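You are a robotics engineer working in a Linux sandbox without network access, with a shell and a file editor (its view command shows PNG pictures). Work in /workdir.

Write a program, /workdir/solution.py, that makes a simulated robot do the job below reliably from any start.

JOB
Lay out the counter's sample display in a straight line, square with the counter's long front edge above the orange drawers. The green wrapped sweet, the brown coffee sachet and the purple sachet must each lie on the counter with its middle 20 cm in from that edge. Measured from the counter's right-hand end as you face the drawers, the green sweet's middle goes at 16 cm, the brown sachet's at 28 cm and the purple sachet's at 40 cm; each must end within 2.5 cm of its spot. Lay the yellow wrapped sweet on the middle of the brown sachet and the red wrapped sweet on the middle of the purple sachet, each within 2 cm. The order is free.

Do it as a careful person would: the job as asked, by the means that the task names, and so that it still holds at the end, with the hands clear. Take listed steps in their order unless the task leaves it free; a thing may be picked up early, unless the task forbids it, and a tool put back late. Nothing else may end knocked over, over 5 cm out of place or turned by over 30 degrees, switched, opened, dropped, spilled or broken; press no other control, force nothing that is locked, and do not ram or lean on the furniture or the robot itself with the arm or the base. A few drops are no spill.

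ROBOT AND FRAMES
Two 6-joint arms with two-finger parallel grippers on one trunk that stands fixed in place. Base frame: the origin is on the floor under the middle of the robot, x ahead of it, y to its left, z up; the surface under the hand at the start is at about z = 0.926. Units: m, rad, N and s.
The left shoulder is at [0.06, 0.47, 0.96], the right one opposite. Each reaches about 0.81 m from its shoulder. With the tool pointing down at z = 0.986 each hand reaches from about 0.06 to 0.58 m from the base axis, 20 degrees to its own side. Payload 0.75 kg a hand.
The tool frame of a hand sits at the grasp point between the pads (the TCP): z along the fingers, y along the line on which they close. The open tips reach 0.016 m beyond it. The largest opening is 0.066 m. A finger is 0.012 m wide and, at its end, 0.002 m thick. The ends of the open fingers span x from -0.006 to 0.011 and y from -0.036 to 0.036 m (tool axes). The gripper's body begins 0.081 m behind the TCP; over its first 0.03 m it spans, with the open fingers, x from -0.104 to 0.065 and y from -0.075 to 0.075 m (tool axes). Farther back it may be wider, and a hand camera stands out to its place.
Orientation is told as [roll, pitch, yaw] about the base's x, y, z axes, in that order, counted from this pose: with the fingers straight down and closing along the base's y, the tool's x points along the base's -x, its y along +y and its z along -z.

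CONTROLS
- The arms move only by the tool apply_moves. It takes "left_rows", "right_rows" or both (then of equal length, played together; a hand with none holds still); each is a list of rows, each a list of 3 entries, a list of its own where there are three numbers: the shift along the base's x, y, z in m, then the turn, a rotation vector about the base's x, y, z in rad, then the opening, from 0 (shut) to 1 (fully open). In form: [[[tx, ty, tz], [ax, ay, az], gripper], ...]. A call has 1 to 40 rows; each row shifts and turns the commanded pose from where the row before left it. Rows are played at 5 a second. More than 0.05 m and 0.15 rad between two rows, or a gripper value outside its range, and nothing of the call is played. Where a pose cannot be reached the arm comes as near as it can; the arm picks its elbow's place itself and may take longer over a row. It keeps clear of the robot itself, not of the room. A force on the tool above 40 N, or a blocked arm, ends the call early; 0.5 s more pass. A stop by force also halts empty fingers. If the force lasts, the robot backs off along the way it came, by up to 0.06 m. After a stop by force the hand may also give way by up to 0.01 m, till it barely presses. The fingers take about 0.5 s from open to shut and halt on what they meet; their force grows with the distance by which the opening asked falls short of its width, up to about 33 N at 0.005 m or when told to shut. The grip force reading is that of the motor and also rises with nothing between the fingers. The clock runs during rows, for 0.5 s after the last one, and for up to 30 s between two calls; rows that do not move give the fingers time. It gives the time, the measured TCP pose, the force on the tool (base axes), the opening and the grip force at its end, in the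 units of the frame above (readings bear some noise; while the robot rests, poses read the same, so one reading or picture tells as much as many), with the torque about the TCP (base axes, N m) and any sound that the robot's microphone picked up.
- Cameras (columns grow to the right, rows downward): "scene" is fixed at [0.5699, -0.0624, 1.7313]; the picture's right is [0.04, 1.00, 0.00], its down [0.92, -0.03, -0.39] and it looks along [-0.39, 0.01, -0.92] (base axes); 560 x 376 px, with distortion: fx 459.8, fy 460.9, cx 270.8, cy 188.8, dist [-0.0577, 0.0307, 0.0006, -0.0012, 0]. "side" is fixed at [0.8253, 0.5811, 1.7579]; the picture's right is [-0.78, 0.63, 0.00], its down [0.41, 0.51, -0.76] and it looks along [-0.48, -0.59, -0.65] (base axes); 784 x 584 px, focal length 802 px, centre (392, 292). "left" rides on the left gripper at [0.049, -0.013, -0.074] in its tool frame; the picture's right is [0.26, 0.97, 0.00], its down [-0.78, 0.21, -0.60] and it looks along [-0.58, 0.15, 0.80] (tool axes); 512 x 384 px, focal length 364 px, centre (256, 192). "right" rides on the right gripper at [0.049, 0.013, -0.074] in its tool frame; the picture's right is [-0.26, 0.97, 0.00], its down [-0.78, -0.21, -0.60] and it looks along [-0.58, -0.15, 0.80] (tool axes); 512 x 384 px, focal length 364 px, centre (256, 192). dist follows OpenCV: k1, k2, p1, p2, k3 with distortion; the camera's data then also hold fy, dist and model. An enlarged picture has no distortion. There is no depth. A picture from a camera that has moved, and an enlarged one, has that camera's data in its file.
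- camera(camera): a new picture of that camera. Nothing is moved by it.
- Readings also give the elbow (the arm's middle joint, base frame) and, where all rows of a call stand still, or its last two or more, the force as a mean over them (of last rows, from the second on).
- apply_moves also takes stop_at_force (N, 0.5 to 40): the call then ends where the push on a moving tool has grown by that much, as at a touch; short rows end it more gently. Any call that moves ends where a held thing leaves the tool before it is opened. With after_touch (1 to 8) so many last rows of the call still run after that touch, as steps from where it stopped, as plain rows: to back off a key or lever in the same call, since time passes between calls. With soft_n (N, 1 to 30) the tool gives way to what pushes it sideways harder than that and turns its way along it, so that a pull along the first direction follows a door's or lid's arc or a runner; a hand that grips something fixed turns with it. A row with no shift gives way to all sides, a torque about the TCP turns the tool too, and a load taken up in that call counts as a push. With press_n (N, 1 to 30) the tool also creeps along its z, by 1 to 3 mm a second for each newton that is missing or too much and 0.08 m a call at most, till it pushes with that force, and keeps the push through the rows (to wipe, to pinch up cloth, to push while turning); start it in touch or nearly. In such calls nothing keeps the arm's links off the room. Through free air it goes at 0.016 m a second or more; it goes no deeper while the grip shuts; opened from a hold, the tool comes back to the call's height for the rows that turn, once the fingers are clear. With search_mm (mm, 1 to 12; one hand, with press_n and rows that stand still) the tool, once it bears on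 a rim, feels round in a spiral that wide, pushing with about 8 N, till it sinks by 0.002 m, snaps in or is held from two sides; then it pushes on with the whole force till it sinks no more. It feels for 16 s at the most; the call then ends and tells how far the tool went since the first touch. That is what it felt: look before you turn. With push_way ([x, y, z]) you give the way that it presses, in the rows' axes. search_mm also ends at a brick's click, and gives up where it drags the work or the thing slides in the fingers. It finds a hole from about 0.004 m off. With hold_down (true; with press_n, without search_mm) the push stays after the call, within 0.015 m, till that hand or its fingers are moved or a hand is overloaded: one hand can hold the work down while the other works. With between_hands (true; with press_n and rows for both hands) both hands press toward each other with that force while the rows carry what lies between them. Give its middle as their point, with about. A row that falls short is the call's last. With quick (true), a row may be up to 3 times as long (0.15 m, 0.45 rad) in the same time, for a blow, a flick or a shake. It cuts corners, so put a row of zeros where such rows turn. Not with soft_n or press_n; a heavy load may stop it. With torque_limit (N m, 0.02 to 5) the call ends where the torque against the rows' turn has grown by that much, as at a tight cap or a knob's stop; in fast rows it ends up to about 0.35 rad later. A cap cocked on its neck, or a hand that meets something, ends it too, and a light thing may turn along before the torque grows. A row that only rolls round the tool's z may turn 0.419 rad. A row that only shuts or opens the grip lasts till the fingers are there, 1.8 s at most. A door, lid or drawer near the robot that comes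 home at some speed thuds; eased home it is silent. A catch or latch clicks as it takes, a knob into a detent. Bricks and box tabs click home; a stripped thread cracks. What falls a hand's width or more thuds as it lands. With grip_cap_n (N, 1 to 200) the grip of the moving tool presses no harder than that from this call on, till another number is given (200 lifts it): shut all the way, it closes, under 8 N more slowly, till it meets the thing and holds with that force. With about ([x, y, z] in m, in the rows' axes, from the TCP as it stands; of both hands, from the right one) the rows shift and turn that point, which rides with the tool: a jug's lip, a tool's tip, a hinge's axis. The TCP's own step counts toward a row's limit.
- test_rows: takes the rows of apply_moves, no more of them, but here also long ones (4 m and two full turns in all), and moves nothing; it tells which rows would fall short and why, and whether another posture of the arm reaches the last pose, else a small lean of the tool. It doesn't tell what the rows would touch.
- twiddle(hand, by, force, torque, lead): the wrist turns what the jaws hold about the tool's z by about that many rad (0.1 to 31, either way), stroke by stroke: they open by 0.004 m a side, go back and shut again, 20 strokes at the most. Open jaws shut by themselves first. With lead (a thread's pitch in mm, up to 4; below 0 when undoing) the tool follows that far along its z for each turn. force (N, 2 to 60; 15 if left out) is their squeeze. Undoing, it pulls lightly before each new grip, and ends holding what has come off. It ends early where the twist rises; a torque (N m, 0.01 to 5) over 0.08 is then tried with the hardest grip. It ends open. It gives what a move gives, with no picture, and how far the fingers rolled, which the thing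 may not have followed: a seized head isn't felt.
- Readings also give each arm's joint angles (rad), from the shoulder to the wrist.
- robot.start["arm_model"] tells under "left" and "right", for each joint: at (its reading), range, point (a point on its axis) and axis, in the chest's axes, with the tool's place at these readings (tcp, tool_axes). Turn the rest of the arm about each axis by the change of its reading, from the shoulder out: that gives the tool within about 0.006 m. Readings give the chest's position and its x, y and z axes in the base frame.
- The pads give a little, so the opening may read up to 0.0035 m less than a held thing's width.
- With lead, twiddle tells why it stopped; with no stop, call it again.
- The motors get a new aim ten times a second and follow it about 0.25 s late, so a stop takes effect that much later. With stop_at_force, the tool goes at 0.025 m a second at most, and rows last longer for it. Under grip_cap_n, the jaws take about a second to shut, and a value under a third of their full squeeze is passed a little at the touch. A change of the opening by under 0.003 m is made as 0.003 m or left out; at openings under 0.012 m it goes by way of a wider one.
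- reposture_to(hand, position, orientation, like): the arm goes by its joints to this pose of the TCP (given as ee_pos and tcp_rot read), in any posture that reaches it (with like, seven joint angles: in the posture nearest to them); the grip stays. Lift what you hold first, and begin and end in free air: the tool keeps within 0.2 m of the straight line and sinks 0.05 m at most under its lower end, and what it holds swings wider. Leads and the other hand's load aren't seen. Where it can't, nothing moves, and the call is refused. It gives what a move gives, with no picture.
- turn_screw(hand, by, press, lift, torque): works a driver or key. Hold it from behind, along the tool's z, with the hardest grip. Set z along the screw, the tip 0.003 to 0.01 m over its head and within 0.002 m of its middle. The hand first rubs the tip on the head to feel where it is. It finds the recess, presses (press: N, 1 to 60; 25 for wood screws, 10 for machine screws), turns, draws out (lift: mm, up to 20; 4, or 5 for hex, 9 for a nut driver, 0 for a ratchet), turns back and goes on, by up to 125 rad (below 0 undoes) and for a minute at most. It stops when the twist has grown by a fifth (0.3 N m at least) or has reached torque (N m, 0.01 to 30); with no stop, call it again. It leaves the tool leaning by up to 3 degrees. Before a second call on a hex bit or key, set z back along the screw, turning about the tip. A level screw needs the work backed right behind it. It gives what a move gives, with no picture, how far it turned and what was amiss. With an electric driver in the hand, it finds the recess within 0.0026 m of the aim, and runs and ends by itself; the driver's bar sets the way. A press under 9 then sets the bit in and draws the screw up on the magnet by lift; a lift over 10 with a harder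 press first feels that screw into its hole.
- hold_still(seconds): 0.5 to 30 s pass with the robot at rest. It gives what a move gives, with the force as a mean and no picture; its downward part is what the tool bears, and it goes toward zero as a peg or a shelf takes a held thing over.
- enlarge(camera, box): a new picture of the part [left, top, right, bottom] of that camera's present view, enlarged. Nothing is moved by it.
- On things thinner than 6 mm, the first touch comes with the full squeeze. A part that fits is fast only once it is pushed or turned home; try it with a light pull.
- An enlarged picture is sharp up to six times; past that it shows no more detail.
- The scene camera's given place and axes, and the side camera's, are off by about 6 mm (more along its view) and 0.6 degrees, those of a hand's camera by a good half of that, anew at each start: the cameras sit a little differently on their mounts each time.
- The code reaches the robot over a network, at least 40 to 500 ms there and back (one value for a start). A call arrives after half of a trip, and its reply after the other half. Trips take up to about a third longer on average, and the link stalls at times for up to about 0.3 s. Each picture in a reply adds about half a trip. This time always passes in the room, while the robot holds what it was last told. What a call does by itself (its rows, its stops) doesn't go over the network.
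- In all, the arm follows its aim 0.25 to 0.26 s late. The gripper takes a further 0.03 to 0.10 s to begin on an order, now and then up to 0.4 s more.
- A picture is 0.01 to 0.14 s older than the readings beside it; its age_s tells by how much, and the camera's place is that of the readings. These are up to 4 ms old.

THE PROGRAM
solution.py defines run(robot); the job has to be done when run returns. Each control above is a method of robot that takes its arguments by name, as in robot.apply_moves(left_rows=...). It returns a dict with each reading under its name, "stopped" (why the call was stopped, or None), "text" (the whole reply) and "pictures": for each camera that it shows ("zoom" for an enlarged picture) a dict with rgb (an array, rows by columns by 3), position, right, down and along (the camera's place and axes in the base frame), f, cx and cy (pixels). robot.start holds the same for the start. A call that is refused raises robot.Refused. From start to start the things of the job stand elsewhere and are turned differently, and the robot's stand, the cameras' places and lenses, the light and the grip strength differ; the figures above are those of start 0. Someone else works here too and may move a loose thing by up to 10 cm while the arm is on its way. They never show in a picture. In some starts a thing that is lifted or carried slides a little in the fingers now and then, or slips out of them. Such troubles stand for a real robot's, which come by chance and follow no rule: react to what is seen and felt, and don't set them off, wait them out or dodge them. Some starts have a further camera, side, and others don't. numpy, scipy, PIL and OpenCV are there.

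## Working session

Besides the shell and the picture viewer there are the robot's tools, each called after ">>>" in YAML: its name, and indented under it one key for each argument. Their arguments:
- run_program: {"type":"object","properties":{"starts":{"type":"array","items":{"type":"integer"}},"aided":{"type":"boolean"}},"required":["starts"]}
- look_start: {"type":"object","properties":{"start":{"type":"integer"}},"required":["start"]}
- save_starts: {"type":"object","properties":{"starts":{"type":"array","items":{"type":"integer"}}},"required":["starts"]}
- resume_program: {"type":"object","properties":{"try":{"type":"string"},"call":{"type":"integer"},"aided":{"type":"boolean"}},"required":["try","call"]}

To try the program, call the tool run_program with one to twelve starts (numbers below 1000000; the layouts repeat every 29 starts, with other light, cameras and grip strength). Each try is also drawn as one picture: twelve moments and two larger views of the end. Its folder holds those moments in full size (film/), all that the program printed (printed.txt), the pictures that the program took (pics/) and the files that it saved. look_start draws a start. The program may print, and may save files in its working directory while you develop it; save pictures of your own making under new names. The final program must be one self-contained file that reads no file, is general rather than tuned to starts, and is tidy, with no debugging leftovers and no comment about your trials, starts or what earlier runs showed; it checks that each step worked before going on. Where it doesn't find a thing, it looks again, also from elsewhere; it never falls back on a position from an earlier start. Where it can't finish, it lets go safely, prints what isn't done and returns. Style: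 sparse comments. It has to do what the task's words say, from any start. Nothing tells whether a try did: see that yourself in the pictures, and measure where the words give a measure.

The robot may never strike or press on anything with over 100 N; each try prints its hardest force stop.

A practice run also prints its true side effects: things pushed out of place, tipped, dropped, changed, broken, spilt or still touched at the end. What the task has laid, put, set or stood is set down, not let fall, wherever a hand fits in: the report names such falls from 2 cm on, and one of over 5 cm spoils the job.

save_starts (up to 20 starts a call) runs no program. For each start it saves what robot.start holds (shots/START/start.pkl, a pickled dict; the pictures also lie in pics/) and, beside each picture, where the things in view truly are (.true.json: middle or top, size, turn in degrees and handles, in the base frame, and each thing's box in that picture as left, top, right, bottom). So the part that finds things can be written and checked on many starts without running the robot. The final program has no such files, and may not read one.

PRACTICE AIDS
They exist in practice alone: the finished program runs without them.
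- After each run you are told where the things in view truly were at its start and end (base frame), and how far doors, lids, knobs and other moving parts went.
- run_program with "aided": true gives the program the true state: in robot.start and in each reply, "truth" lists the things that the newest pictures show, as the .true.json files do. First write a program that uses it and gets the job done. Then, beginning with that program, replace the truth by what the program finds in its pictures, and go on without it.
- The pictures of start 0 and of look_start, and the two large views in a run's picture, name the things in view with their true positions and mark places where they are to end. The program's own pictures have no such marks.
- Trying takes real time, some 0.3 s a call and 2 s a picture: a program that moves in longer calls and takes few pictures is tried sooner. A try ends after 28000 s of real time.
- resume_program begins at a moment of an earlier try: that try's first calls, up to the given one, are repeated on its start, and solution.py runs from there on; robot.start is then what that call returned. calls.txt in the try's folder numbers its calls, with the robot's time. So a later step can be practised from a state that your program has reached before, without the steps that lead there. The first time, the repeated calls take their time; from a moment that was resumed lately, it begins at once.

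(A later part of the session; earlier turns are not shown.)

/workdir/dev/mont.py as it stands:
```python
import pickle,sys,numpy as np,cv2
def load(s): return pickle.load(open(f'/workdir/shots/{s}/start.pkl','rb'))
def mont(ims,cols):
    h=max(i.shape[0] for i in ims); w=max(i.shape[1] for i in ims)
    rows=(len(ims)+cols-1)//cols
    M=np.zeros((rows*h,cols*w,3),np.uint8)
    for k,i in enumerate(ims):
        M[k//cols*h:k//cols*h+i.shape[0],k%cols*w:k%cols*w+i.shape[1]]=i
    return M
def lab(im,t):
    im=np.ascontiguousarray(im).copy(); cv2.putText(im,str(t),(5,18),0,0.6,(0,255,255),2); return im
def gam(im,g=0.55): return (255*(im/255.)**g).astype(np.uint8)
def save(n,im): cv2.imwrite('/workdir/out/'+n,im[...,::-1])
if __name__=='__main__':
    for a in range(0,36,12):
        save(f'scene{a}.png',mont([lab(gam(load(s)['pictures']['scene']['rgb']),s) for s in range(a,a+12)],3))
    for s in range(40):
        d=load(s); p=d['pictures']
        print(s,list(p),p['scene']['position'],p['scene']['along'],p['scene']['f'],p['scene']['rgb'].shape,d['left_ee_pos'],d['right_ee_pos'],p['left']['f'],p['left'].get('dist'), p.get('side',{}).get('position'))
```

View /workdir/out/scene0.png

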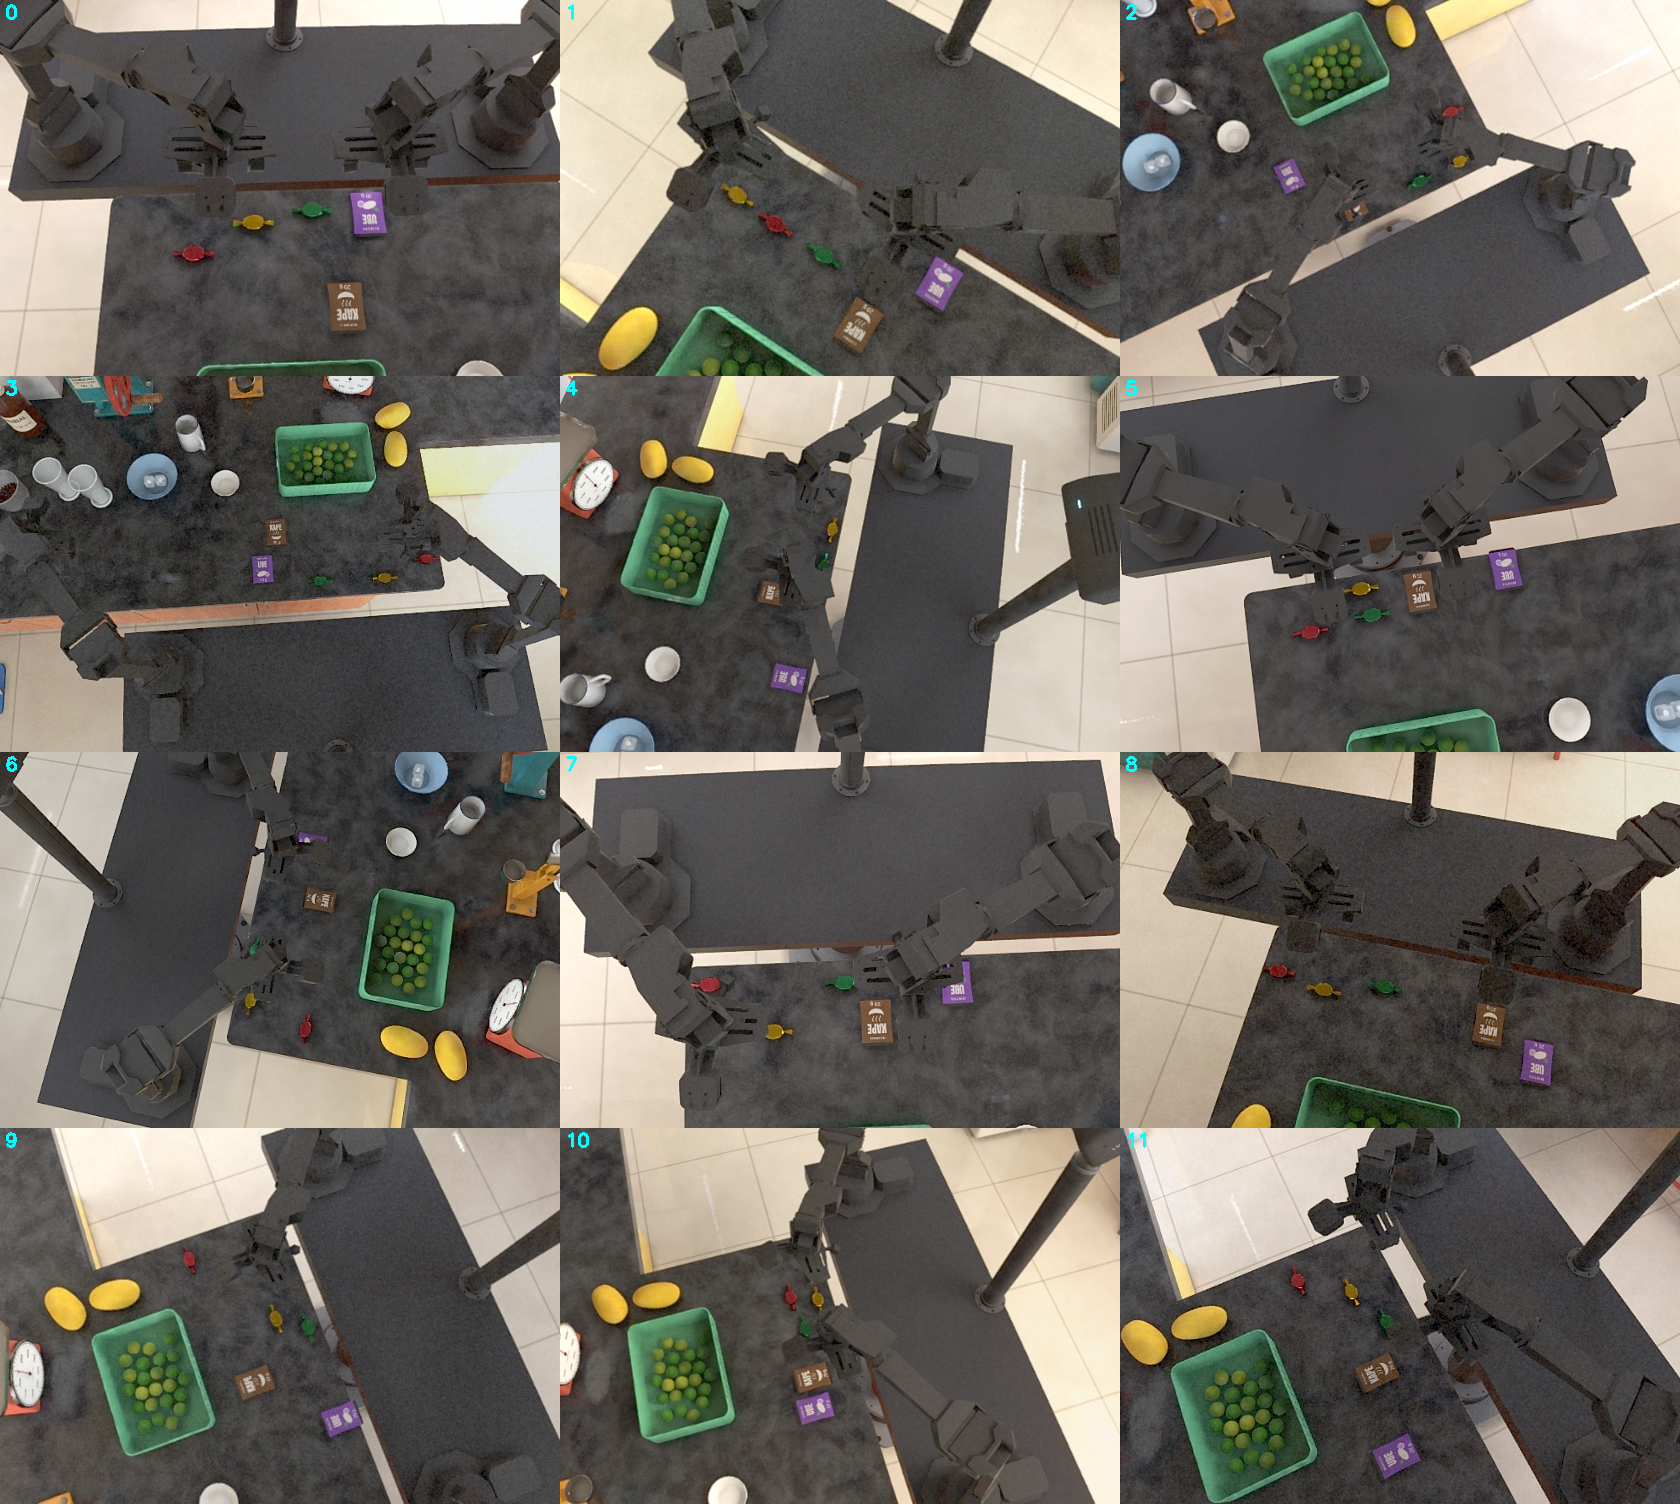

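View /workdir/out/scene12.png

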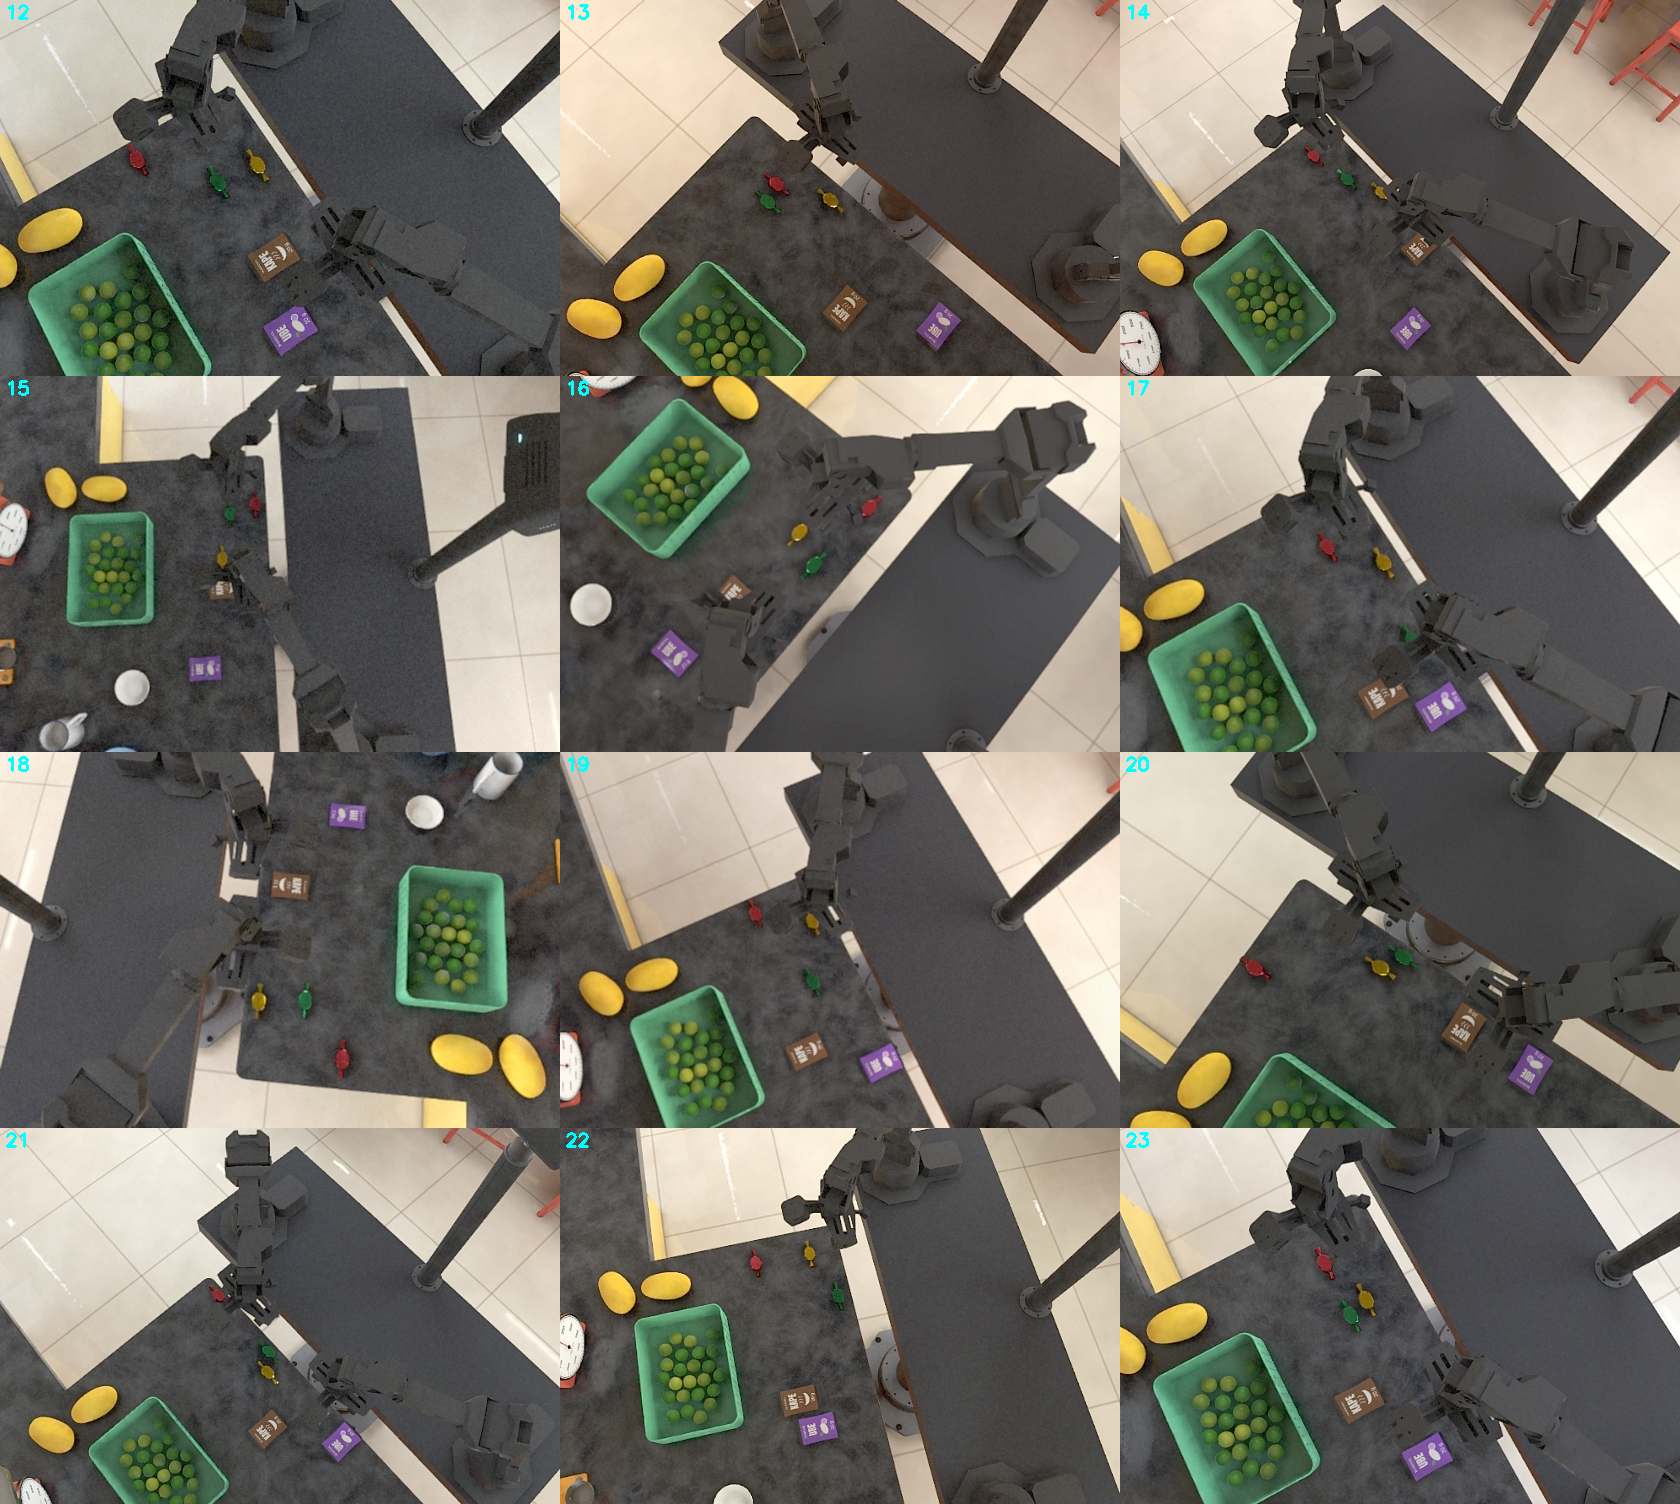

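```bash
cd /workdir; cat > dev/tab.py <<'E'
import json,glob
def things(s):
    out={}
    for f in sorted(glob.glob(f'/workdir/shots/{s}/pics/*.true.json')):
        for t in json.load(open(f))['things']:
            out[(t['name'],tuple(t['centre']))]=t
    return list(out.values())
if __name__=='__main__':
  for s in range(40):
    T=things(s)
    print(s,' | '.join(f"{t['name'][:4]} {t['centre'][0]:.3f} {t['centre'][1]:.3f} {t['yaw']:.0f}" for t in T if 'sachet' in t['name'] or 'polv' in t['name'] or 'dish' in t['name']), {t['foot_top_z'][0] for t in T if 'sachet' in t['name']})
  print({t['name'] for s in range(40) for t in things(s)})
  print({(t['name'],tuple(t['size'])) for s in range(40) for t in things(s)})
E
python3 dev/tab.py
```

```text
0 coff 0.451 0.072 -90 | ube  0.285 0.128 -90 | wrap 0.278 0.025 -90 | wrap 0.298 -0.082 -90 | wrap 0.352 -0.188 -90 | juic 0.590 0.270 -90 {0.925}
1 coff 0.433 0.123 -90 | ube  0.292 0.211 -90 | wrap 0.361 0.003 -90 | wrap 0.353 -0.197 -90 | wrap 0.360 -0.104 -90 {0.925}Traceback (most recent call last):
  File "/workdir/dev/tab.py", line 10, in <module>
    T=things(s)
  File "/workdir/dev/tab.py", line 6, in things
    out[(t['name'],tuple(t['centre']))]=t
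                         ~^^^^^^^^^^
KeyError: 'centre'
```

>>> look_start:
  start: 3

```text
time: 0.0
left_ee_pos: [0.3565, 0.6834, 1.0762]
left_tcp_rot: [-0.021, 0.031, 0.002]
left_ft_force: [-0.3, 1.0, 0.5]
left_moment: [-0.02, 0.03, 0.01]
left_gripper_width: 0.066
left_grasp_force: 0.1
left_joint angles: [-0.623, 0.047, 0.0, 1.461, 0.0, 1.672, -0.623]
left_elbow: [0.12, 0.5131, 1.257]
right_ee_pos: [0.3139, -0.164, 1.0903]
right_tcp_rot: [-0.007, 0.007, 0.002]
right_ft_force: [-1.0, 0.9, 0.6]
right_moment: [-0.03, 0.02, 0.01]
right_gripper_width: 0.066
right_grasp_force: 0.0
right_joint angles: [0.878, 0.147, 0.0, 1.285, 0.002, 1.721, 0.874]
right_elbow: [0.1261, -0.3911, 1.2481]
chest position: [0.0001, -0.0, 0.9601]
chest axes: [[1.0, 0.0, 0.0], [0.0, 1.0, 0.0], [0.0, 0.0, 1.0]]
pictures: runs/003_start3/pics/000_scene.png, runs/003_start3/pics/000_right.png, runs/003_start3/pics/000_left.png, runs/003_start3/pics/000_side.png
```

```bash
cd /workdir; sed -i "s/out\[(t\['name'\],tuple(t\['centre'\]))\]=t/out[(t['name'],tuple(t.get('centre',t.get('top',[0]))))]=t/; s/tuple(t\['size'\])/tuple(t.get('size',[]))/" dev/tab.py; python3 dev/tab.py; python3 -c "
import sys; sys.path.insert(0,'dev')
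from tab import *
seen=set()
for s in range(40):
  for t in things(s):
    if 'centre' not in t or set(t)-{'name','centre','size','yaw','tilt','foot_top_z','box'}:
        if t['name'] not in seen: print(s,t)
        seen.add(t['name'])
"
```

```text
0 coff 0.451 0.072 -90 | ube  0.285 0.128 -90 | wrap 0.278 0.025 -90 | wrap 0.298 -0.082 -90 | wrap 0.352 -0.188 -90 | juic 0.590 0.270 -90 {0.925}
1 coff 0.433 0.123 -90 | ube  0.292 0.211 -90 | wrap 0.361 0.003 -90 | wrap 0.353 -0.197 -90 | wrap 0.360 -0.104 -90 {0.925}
2 coff 0.294 0.064 -90 | ube  0.432 0.182 -90 | wrap 0.268 -0.120 -90 | wrap 0.270 -0.238 -90 | wrap 0.399 -0.277 -90 {0.925}
3 coff 0.430 0.129 -90 | ube  0.321 0.175 -90 | wrap 0.274 0.014 -90 | wrap 0.270 -0.171 -90 | wrap 0.317 -0.300 -90 {0.925}
4 coff 0.362 0.038 -90 | ube  0.281 0.239 -90 | wrap 0.254 -0.058 -90 | wrap 0.253 -0.165 -90 | wrap 0.317 -0.254 -90 {0.925}
5 coff 0.337 0.071 -90 | ube  0.321 0.259 -90 | wrap 0.369 -0.036 -90 | wrap 0.312 -0.050 -90 | wrap 0.383 -0.165 -90 {0.925}
6 coff 0.401 0.068 -90 | ube  0.350 0.223 -90 | wrap 0.257 -0.104 -90 | wrap 0.272 -0.231 -90 | wrap 0.423 -0.275 -90 {0.925}
7 coff 0.351 0.015 -90 | ube  0.285 0.173 -90 | wrap 0.276 -0.042 -90 | wrap 0.362 -0.179 -90 | wrap 0.269 -0.298 -90 {0.925}
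8 coff 0.361 0.246 -90 | ube  0.416 0.350 -90 | wrap 0.330 0.022 -90 | wrap 0.363 -0.101 -90 | wrap 0.344 -0.207 -90 | juic 0.590 0.370 -90 {0.925}
9 coff 0.426 0.048 -90 | ube  0.268 0.195 -90 | wrap 0.264 -0.029 -90 | wrap 0.328 -0.075 -90 | wrap 0.475 -0.286 -90 {0.925}
10 coff 0.339 0.106 -90 | ube  0.353 0.181 -90 | wrap 0.323 -0.018 -90 | wrap 0.271 -0.088 -90 | wrap 0.337 -0.113 -90 {0.925}
11 coff 0.415 0.052 -90 | ube  0.453 0.221 -90 | wrap 0.349 -0.038 -90 | wrap 0.390 -0.140 -90 | wrap 0.489 -0.218 -90 {0.925}
12 coff 0.349 0.000 -90 | ube  0.393 0.122 -90 | wrap 0.361 -0.178 -90 | wrap 0.279 -0.166 -90 | wrap 0.469 -0.301 -90 {0.925}
13 coff 0.476 0.107 -90 | ube  0.374 0.278 -90 | wrap 0.417 -0.172 -90 | wrap 0.322 -0.070 -90 | wrap 0.374 -0.185 -90 {0.925}
14 coff 0.284 0.118 -90 | ube  0.433 0.241 -90 | wrap 0.303 -0.141 -90 | wrap 0.261 -0.051 -90 | wrap 0.326 -0.253 -90 {0.925}
15 coff 0.352 0.028 -90 | ube  0.409 0.233 -90 | wrap 0.331 -0.172 -90 | wrap 0.356 -0.049 -90 | wrap 0.261 -0.197 -90 {0.925}
16 coff 0.373 0.066 -90 | ube  0.396 0.234 -90 | wrap 0.296 -0.086 -90 | wrap 0.364 -0.120 -90 | wrap 0.285 -0.255 -90 {0.925}
17 coff 0.404 0.107 -90 | ube  0.323 0.182 -90 | wrap 0.304 0.051 -90 | wrap 0.270 -0.116 -90 | wrap 0.353 -0.207 -90 {0.925}
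18 coff 0.352 0.114 -90 | ube  0.467 0.300 -90 | wrap 0.405 -0.133 -90 | wrap 0.311 -0.145 -90 | wrap 0.487 -0.241 -90 {0.925}
19 coff 0.417 0.098 -90 | ube  0.276 0.192 -90 | wrap 0.338 -0.039 -90 | wrap 0.278 -0.173 -90 | wrap 0.394 -0.249 -90 {0.925}
20 coff 0.357 0.153 -90 | ube  0.354 0.307 -90 | wrap 0.308 -0.024 -90 | wrap 0.351 -0.051 -90 | wrap 0.492 -0.260 -90 | juic 0.640 0.320 -90 {0.925}
21 coff 0.439 0.018 -90 | ube  0.326 0.161 -90 | wrap 0.307 -0.126 -90 | wrap 0.345 -0.087 -90 | wrap 0.303 -0.331 -90 | juic 0.640 0.220 -90 {0.925}
22 coff 0.459 0.130 -90 | ube  0.430 0.201 -90 | wrap 0.315 -0.097 -90 | wrap 0.360 -0.223 -90 | wrap 0.496 -0.227 -90 {0.925}
23 coff 0.426 -0.013 -90 | ube  0.363 0.139 -90 | wrap 0.365 -0.166 -90 | wrap 0.324 -0.179 -90 | wrap 0.362 -0.285 -90 | juic 0.590 0.220 -90 {0.925}
24 coff 0.314 0.067 -90 | ube  0.450 0.217 -90 | wrap 0.389 -0.093 -90 | wrap 0.438 -0.230 -90 | wrap 0.308 -0.243 -90 {0.925}
25 coff 0.344 0.079 -90 | ube  0.316 0.239 -90 | wrap 0.273 -0.079 -90 | wrap 0.259 -0.202 -90 | wrap 0.429 -0.279 -90 {0.925}
26 coff 0.273 0.167 -90 | ube  0.442 0.252 -90 | wrap 0.279 -0.143 -90 | wrap 0.319 -0.094 -90 | wrap 0.337 -0.238 -90 {0.925}
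27 coff 0.398 0.106 -90 | ube  0.368 0.209 -90 | wrap 0.302 -0.096 -90 | wrap 0.361 -0.146 -90 | wrap 0.424 -0.277 -90 {0.925}
28 coff 0.273 0.035 -90 | ube  0.407 0.215 -90 | wrap 0.266 -0.140 -90 | wrap 0.317 -0.195 -90 | wrap 0.375 -0.304 -90 {0.925}
29 coff 0.451 0.072 -90 | ube  0.285 0.128 -90 | wrap 0.278 0.025 -90 | wrap 0.298 -0.082 -90 | wrap 0.352 -0.188 -90 {0.925}
30 coff 0.433 0.123 -90 | ube  0.292 0.211 -90 | wrap 0.361 0.003 -90 | wrap 0.353 -0.197 -90 | wrap 0.360 -0.104 -90 {0.925}
31 coff 0.294 0.064 -90 | ube  0.432 0.182 -90 | wrap 0.268 -0.120 -90 | wrap 0.270 -0.238 -90 | wrap 0.399 -0.277 -90 {0.925}
32 coff 0.430 0.129 -90 | ube  0.321 0.175 -90 | wrap 0.274 0.014 -90 | wrap 0.270 -0.171 -90 | wrap 0.317 -0.300 -90 {0.925}
33 coff 0.362 0.038 -90 | ube  0.281 0.239 -90 | wrap 0.254 -0.058 -90 | wrap 0.253 -0.165 -90 | wrap 0.317 -0.254 -90 {0.925}
34 coff 0.337 0.071 -90 | ube  0.321 0.259 -90 | wrap 0.369 -0.036 -90 | wrap 0.312 -0.050 -90 | wrap 0.383 -0.165 -90 {0.925}
35 coff 0.401 0.068 -90 | ube  0.350 0.223 -90 | wrap 0.257 -0.104 -90 | wrap 0.272 -0.231 -90 | wrap 0.423 -0.275 -90 {0.925}
36 coff 0.351 0.015 -90 | ube  0.285 0.173 -90 | wrap 0.276 -0.042 -90 | wrap 0.362 -0.179 -90 | wrap 0.269 -0.298 -90 {0.925}
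37 coff 0.361 0.246 -90 | ube  0.416 0.350 -90 | wrap 0.330 0.022 -90 | wrap 0.363 -0.101 -90 | wrap 0.344 -0.207 -90 {0.925}
38 coff 0.426 0.048 -90 | ube  0.268 0.195 -90 | wrap 0.264 -0.029 -90 | wrap 0.328 -0.075 -90 | wrap 0.475 -0.286 -90 | juic 0.590 0.270 -90 {0.925}
39 coff 0.339 0.106 -90 | ube  0.353 0.181 -90 | wrap 0.323 -0.018 -90 | wrap 0.271 -0.088 -90 | wrap 0.337 -0.113 -90 {0.925}
{'ice bowl', 'wrapped polvoron', 'halo-halo counter', 'halo-halo glass', 'ice cube', 'coffee sachet', 'mango', 'juice dish', 'ube powder sachet', 'sago tub', 'calamansi'}
{('mango', (0.125, 0.072, 0.052)), ('ube powder sachet', (0.055, 0.083, 0.009)), ('halo-halo glass', (0.08, 0.08, 0.132)), ('ice cube', (0.03, 0.029, 0.032)), ('coffee sachet', (0.055, 0.083, 0.009)), ('juice dish', (0.084, 0.084, 0.024)), ('calamansi', (0.03, 0.03, 0.026)), ('wrapped polvoron', (0.066, 0.026, 0.013)), ('halo-halo counter', (2.0, 0.64)), ('ice bowl', (0.148, 0.148, 0.06)), ('sago tub', (0.108, 0.108, 0.075)), ('ice cube', (0.03, 0.03, 0.03))}
2 {'name': 'halo-halo counter', 'top': [0.58, 0.7, 0.926], 'size': [2.0, 0.64], 'yaw': -90.0, 'box': [206, 49, 784, 584]}
```

View /workdir/runs/003_start3/pics/000_side.png

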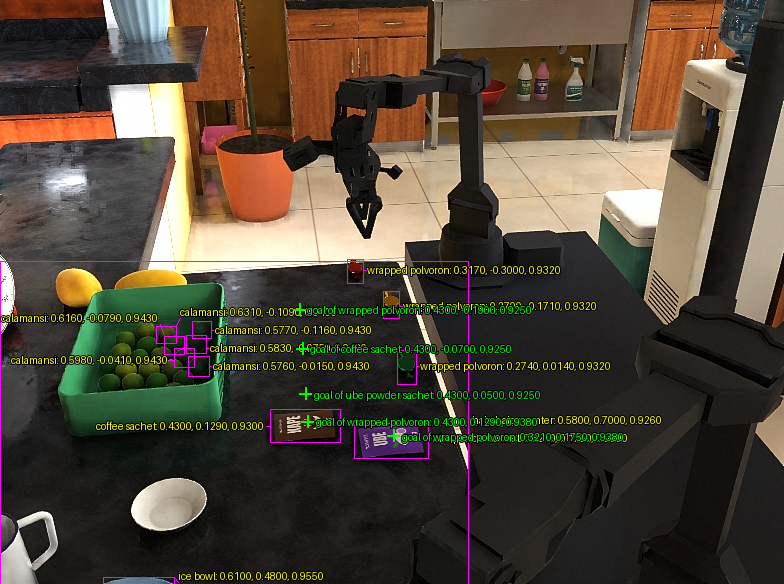

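```bash
cd /workdir; python3 -c "
import sys; sys.path.insert(0,'dev')
from tab import *
from mont import *
for s in range(40):
  T=things(s)
  print(s,[(t['top'],t['yaw']) for t in T if 'counter' in t['name']], [t['centre'] for t in T if t['name'] in('juice dish','mango')], sorted([t['centre'] for t in T if t['name'] in('calamansi',)])[:1])
save('right0.png',mont([lab(load(s)['pictures']['right']['rgb'],s) for s in range(0,12)],4))
save('left0.png',mont([lab(load(s)['pictures']['left']['rgb'],s) for s in range(0,12)],4))
"
```

```text
0 [] [[0.59, 0.27, 0.937]] [[0.576, -0.015, 0.943]]
1 [] [] [[0.576, 0.035, 0.943]]
2 [([0.58, 0.7, 0.926], -90.0)] [] [[0.576, -0.015, 0.943]]
3 [([0.58, 0.7, 0.926], -90.0)] [] [[0.576, -0.015, 0.943]]
4 [] [] [[0.576, -0.015, 0.943]]
5 [] [] [[0.626, 0.035, 0.943]]
6 [] [] [[0.576, -0.015, 0.943]]
7 [] [[0.67, -0.26, 0.952]] [[0.576, -0.015, 0.943]]
8 [] [[0.59, 0.37, 0.937]] [[0.576, 0.085, 0.943]]
9 [([0.58, 0.7, 0.926], -90.0)] [] [[0.576, -0.015, 0.943]]
10 [] [] [[0.576, 0.035, 0.943]]
11 [] [] [[0.626, 0.035, 0.943]]
12 [] [[0.67, -0.26, 0.952]] [[0.576, -0.015, 0.943]]
13 [([0.63, 0.7, 0.926], -90.0)] [] [[0.626, -0.015, 0.943]]
14 [] [] [[0.576, -0.015, 0.943]]
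15 [] [] [[0.576, -0.015, 0.943]]
16 [] [] [[0.576, -0.015, 0.943]]
17 [] [] [[0.576, -0.015, 0.943]]
18 [] [] [[0.626, 0.035, 0.943]]
19 [([0.58, 0.75, 0.926], -90.0)] [] [[0.576, 0.035, 0.943]]
20 [] [[0.64, 0.32, 0.937]] [[0.626, 0.035, 0.943]]
21 [] [[0.64, 0.22, 0.937]] [[0.626, -0.065, 0.943]]
22 [([0.63, 0.75, 0.926], -90.0)] [] [[0.626, 0.035, 0.943]]
23 [] [[0.59, 0.22, 0.937]] [[0.576, -0.065, 0.943]]
24 [] [[0.72, -0.21, 0.952]] [[0.626, 0.035, 0.943]]
25 [] [[0.67, -0.26, 0.952]] [[0.576, -0.015, 0.943]]
26 [] [] [[0.576, 0.035, 0.943]]
27 [] [] [[0.576, -0.015, 0.943]]
28 [([0.58, 0.7, 0.926], -90.0)] [[0.67, -0.26, 0.952]] [[0.576, -0.015, 0.943]]
29 [] [] [[0.576, -0.015, 0.943]]
30 [([0.58, 0.75, 0.926], -90.0)] [] [[0.576, 0.035, 0.943]]
31 [] [] [[0.576, -0.015, 0.943]]
32 [([0.58, 0.7, 0.926], -90.0)] [] [[0.576, -0.015, 0.943]]
33 [] [] [[0.576, -0.015, 0.943]]
34 [] [] [[0.626, 0.035, 0.943]]
35 [] [[0.67, -0.26, 0.952]] [[0.576, -0.015, 0.943]]
36 [] [[0.67, -0.26, 0.952]] [[0.576, -0.015, 0.943]]
37 [] [] [[0.576, 0.085, 0.943]]
38 [([0.58, 0.7, 0.926], -90.0)] [[0.59, 0.27, 0.937]] [[0.576, -0.015, 0.943]]
39 [] [] [[0.576, 0.035, 0.943]]
```

View /workdir/out/right0.png

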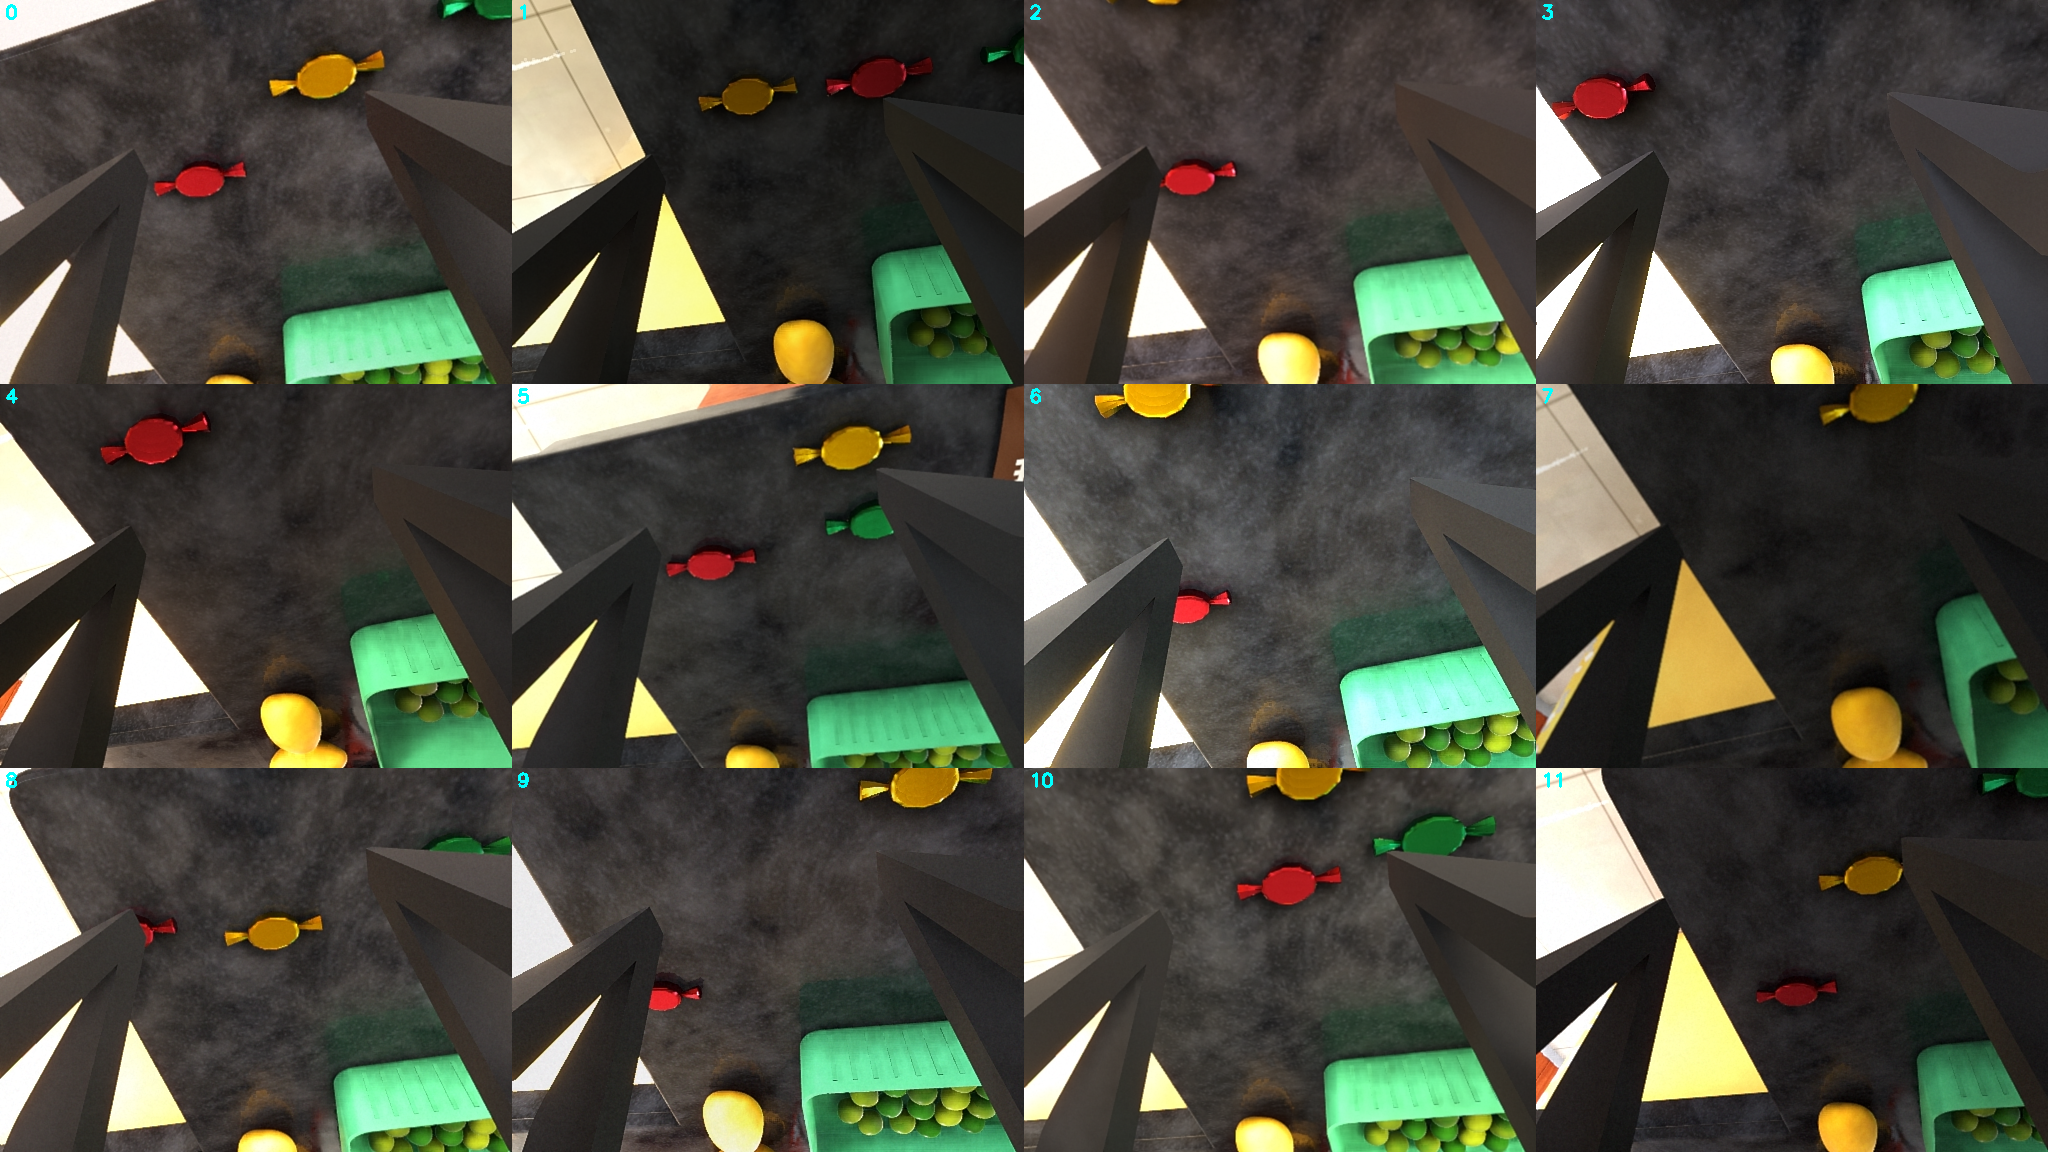

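```bash
cd /workdir; cat > dev/base.py <<'E'
import numpy as np, cv2, pickle
from scipy.spatial.transform import Rotation as Rot
R0=np.diag([-1.,1.,-1.])
def rpy(r,p,y): return Rot.from_euler('xyz',[r,p,y]).as_matrix()
class B:
    def __init__(s,robot):
        s.r=robot; s.st=robot.start; s.log=[('start',{},robot.start)]; s.g={'left':1.,'right':1.}
    def call(s,name,**k):
        o=getattr(s.r,name)(**k); s.log.append((name,k,o))
        if 'left_ee_pos' in o: s.st=o
        return o
    def pose(s,h): return np.array(s.st[h+'_ee_pos']),rpy(*s.st[h+'_tcp_rot'])
    def rows(s,h,p,R,step=0.03,n=None):
        p0,Rc=s.pose(h); d=np.array(p)-p0; a=Rot.from_matrix(R@Rc.T).as_rotvec()
        n=n or int(max(1,np.ceil(np.linalg.norm(d)/step),np.ceil(np.linalg.norm(a)/0.13)))
        return [[list(d/n),list(a/n),s.g[h]]]*n
    def go(s,h,p,R,step=0.03,**k):
        o=s.call('apply_moves',**{h+'_rows':s.rows(h,p,R,step)},**k)
        print('go',h,np.round(p,4),'->',o[h+'_ee_pos'],o[h+'_tcp_rot'],o[h+'_ft_force'],o['stopped'],'t',o['time'],list(o.get('pictures',{})))
        return o
    def dump(s): pickle.dump(s.log,open('log.pkl','wb'))
E
cat dev/base.py > solution.py; cat >> solution.py <<'E'
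def run(robot):
    b=B(robot); I=np.eye(3)
    o=b.go('right',[0.28,-0.55,1.12],I); print(o['text'])
    b.go('left',[0.28,0.55,1.12],I)
    o=b.call('camera',camera='scene'); print(o['text'], o.keys())
    o=b.call('enlarge',camera='scene',box=[80,150,280,290]); print(o['text'],{k:(v if k!='rgb' else v.shape) for k,v in o['pictures']['zoom'].items()})
    o=b.call('enlarge',camera='scene',box=[280,170,400,260])
    o=b.call('enlarge',camera='scene',box=[0,0,560,376]);print({k:(v if k!='rgb' else v.shape) for k,v in o['pictures']['zoom'].items()})
    for p,R in [([0.43,0.05,0.94],I),([0.48,0.05,0.94],I),([0.48,0.0,0.94],rpy(0,-0.4,0)),([0.43,-0.07,0.94],rpy(0,-0.6,0))]:
        o=b.call('test_rows',left_rows=b.rows('left',p,R,n=1)); print(p,o['text'],o.keys())
    b.go('left',[0.285,0.128,1.05],I)
    b.go('left',[0.285,0.128,1.05],I)
    b.go('left',[0.285,0.128,1.0],I)
    b.go('left',[0.285,0.128,1.0],I)
    b.call('camera',camera='left')
    b.go('left',[0.285,0.128,0.97],I)
    b.call('camera',camera='left')
    o=b.call('apply_moves',left_rows=[[[0,0,0],[0,0,0],1]]*2); print(o['left_ee_pos'])
    o=b.call('apply_moves',left_rows=[[[0,0,0],[0,0,0],1]]*2); print(o['left_ee_pos'])
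    for i in range(6):
        o=b.call('apply_moves',left_rows=[[[0,0.002,0],[0,0,0],1]]); print('y+2',o['left_ee_pos'],o['left_tcp_rot'])
    for i in range(6):
        o=b.call('apply_moves',left_rows=[[[0,-0.002,0],[0,0,0],1]]); print('y-2',o['left_ee_pos'],o['left_tcp_rot'])
    b.go('left',[0.35,0.22,1.0],I)
    b.go('left',[0.35,0.22,0.97],I)
    for i in range(12):
        o=b.call('apply_moves',left_rows=[[[0,0,-0.004],[0,0,0],1]]); print('z-4',o['left_ee_pos'],o['left_tcp_rot'],o['left_ft_force'],o['left_moment'],o['stopped'])
    b.go('left',[0.35,0.22,1.0],I)
    o=b.go('left',[0.35,0.22,0.92],I,stop_at_force=4); print(o['text'])
    b.go('left',[0.35,0.22,1.05],I)
    b.dump()
E
```

```text
(no output)
```

>>> run_program:
  starts: [0]
  aided: true

```text
start 0: the program ran to its end; ended at 62 s after 48 calls; force stops 0; side effects: none; picture: runs/004_start0/film.png
truly, at the start (base frame, m): coffee sachet middle [0.451, 0.072, 0.93], turned -90.0 degrees; ube powder sachet middle [0.285, 0.128, 0.93], turned -90.0 degrees; wrapped polvoron middle [0.278, 0.025, 0.932], turned -90.0 degrees; wrapped polvoron middle [0.298, -0.082, 0.932], turned -90.0 degrees; wrapped polvoron middle [0.352, -0.188, 0.932], turned -90.0 degrees; calamansi middle [0.577, -0.116, 0.943], turned -137.0 degrees; calamansi middle [0.583, -0.075, 0.943], turned 57.0 degrees; calamansi middle [0.576, -0.015, 0.943], turned -75.0 degrees; calamansi middle [0.594, 0.017, 0.943], turned 105.0 degrees; calamansi middle [0.598, -0.041, 0.943], turned -124.0 degrees; calamansi middle [0.606, 0.048, 0.943], turned 157.0 degrees; calamansi middle [0.616, -0.079, 0.943], turned -139.0 degrees; juice dish middle [0.59, 0.27, 0.937], turned -90.0 degrees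; calamansi middle [0.613, -0.012, 0.943], turned -169.0 degrees; calamansi middle [0.633, 0.071, 0.943], turned 60.0 degrees; calamansi middle [0.631, -0.109, 0.943], turned -4.0 degrees
truly, at the end (base frame, m): coffee sachet middle [0.451, 0.072, 0.93], turned -90.0 degrees; ube powder sachet middle [0.305, 0.188, 0.93], turned -91.0 degrees; wrapped polvoron middle [0.278, 0.025, 0.932], turned -90.0 degrees; wrapped polvoron middle [0.298, -0.082, 0.932], turned -90.0 degrees; wrapped polvoron middle [0.352, -0.188, 0.932], turned -90.0 degrees; juice dish middle [0.59, 0.27, 0.937], turned -90.0 degrees; calamansi middle [0.606, 0.048, 0.943], turned 157.0 degrees; calamansi middle [0.594, 0.017, 0.943], turned 105.0 degrees; calamansi middle [0.633, 0.071, 0.943], turned 60.0 degrees; calamansi middle [0.576, -0.015, 0.943], turned -75.0 degrees; calamansi middle [0.631, 0.018, 0.943], turned -125.0 degrees; calamansi middle [0.613, -0.012, 0.943], turned -169.0 degrees; calamansi middle [0.66, 0.051, 0.943], turned -178.0 degrees; calamansi middle [0.598, -0.041, 0.943], turned -124.0 degrees; calamansi middle [0.664, 0.015, 0.943], turned -33.0 degrees; calamansi middle [0.583, -0.075, 0.943], turned 57.0 degrees
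, 0.001] [11.3, -10.4, 1.9] [0.15, 0.28, 0.02] None
z-4 [0.352, 0.2197, 0.9709] [-0.012, -0.011, 0.002] [10.5, -9.1, 2.9] [0.15, 0.35, 0.0] None
z-4 [0.3519, 0.2199, 0.9675] [-0.016, -0.014, 0.002] [7.9, -6.5, 3.7] [0.15, 0.35, 0.04] None
z-4 [0.3523, 0.2197, 0.965] [-0.017, -0.018, 0.002] [6.5, -4.6, 4.3] [0.15, 0.32, 0.02] None
z-4 [0.3517, 0.2198, 0.9624] [-0.019, -0.019, 0.002] [5.3, -4.8, 4.7] [0.16, 0.3, 0.04] None
z-4 [0.3524, 0.2194, 0.9608] [-0.023, -0.024, 0.002] [2.8, -4.0, 5.9] [0.15, 0.31, 0.06] None
z-4 [0.352, 0.2201, 0.9574] [-0.024, -0.026, 0.002] [1.6, -3.0, 5.5] [0.14, 0.29, 0.08] None
z-4 [0.3519, 0.2198, 0.9545] [-0.028, -0.028, 0.002] [2.2, -2.0, 6.5] [0.16, 0.33, 0.02] None
z-4 [0.3517, 0.2203, 0.9516] [-0.028, -0.028, 0.002] [2.1, -1.6, 5.8] [0.13, 0.33, 0.01] None
z-4 [0.3518, 0.2205, 0.9481] [-0.028, -0.03, 0.002] [2.0, -1.6, 9.2] [0.09, 0.32, -0.05] None
z-4 [0.3524, 0.2198, 0.9474] [-0.033, -0.035, -0.002] [1.8, -1.9, 15.0] [-0.11, 0.4, -0.06] None
z-4 [0.3527, 0.2194, 0.9471] [-0.038, -0.04, -0.004] [3.0, -2.0, 21.1] [-0.25, 0.44, -0.15] None
go left [0.35 0.22 1.  ] -> [0.347, 0.2237, 0.9814] [0.026, 0.021, 0.005] [-4.9, 5.4, -6.2] None t 58.9 []
go left [0.35 0.22 0.92] -> [0.3475, 0.2231, 0.9801] [0.023, 0.018, 0.005] [-7.1, 6.6, -6.5] stopped in row 1 (left hand): the force on the tool changed by as much as was asked; the commanded pose now lies on the row's line, as far along as the tool got t 60.6 []
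time: 60.6
left_ee_pos: [0.3475, 0.2231, 0.9801]
left_tcp_rot: [0.023, 0.018, 0.005]
left_ft_force: [-7.1, 6.6, -6.5]
left_moment: [-0.19, -0.29, 0.0]
left_gripper_width: 0.0661
left_grasp_force: 0.0
left_joint angles: [0.712, 0.113, 0.0, 1.698, -0.005, 1.36, 0.717]
left_elbow: [0.1311, 0.4089, 1.2511]
right_ee_pos: [0.2803, -0.5508, 1.1251]
right_tcp_rot: [0.021, 0.002, 0.002]
right_ft_force: [-2.3, 1.5, -3.2]
right_moment: [-0.07, -0.17, 0.0]
right_gripper_width: 0.0661
right_grasp_force: 0.0
right_joint angles: [-0.367, -0.382, 0.0, 1.738, 0.017, 1.796, -0.365]
right_elbow: [0.0069, -0.45, 1.261]
left joints allow a turn about the tool's z of: [3.665, -2.269]
chest position: [0.0001, 0.0, 0.96]
chest axes: [[1.0, 0.0, 0.0], [0.0, 1.0, 0.0], [0.0, 0.0, 1.0]]
stopped in row 1 (left hand): the force on the tool changed by as much as was asked; the commanded pose now lies on the row's line, as far along as the tool got
go left [0.35 0.22 1.05] -> [0.3532, 0.2175, 1.0419] [0.018, 0.017, 0.002] [-0.6, -0.4, -7.6] None t 62.2 []
```

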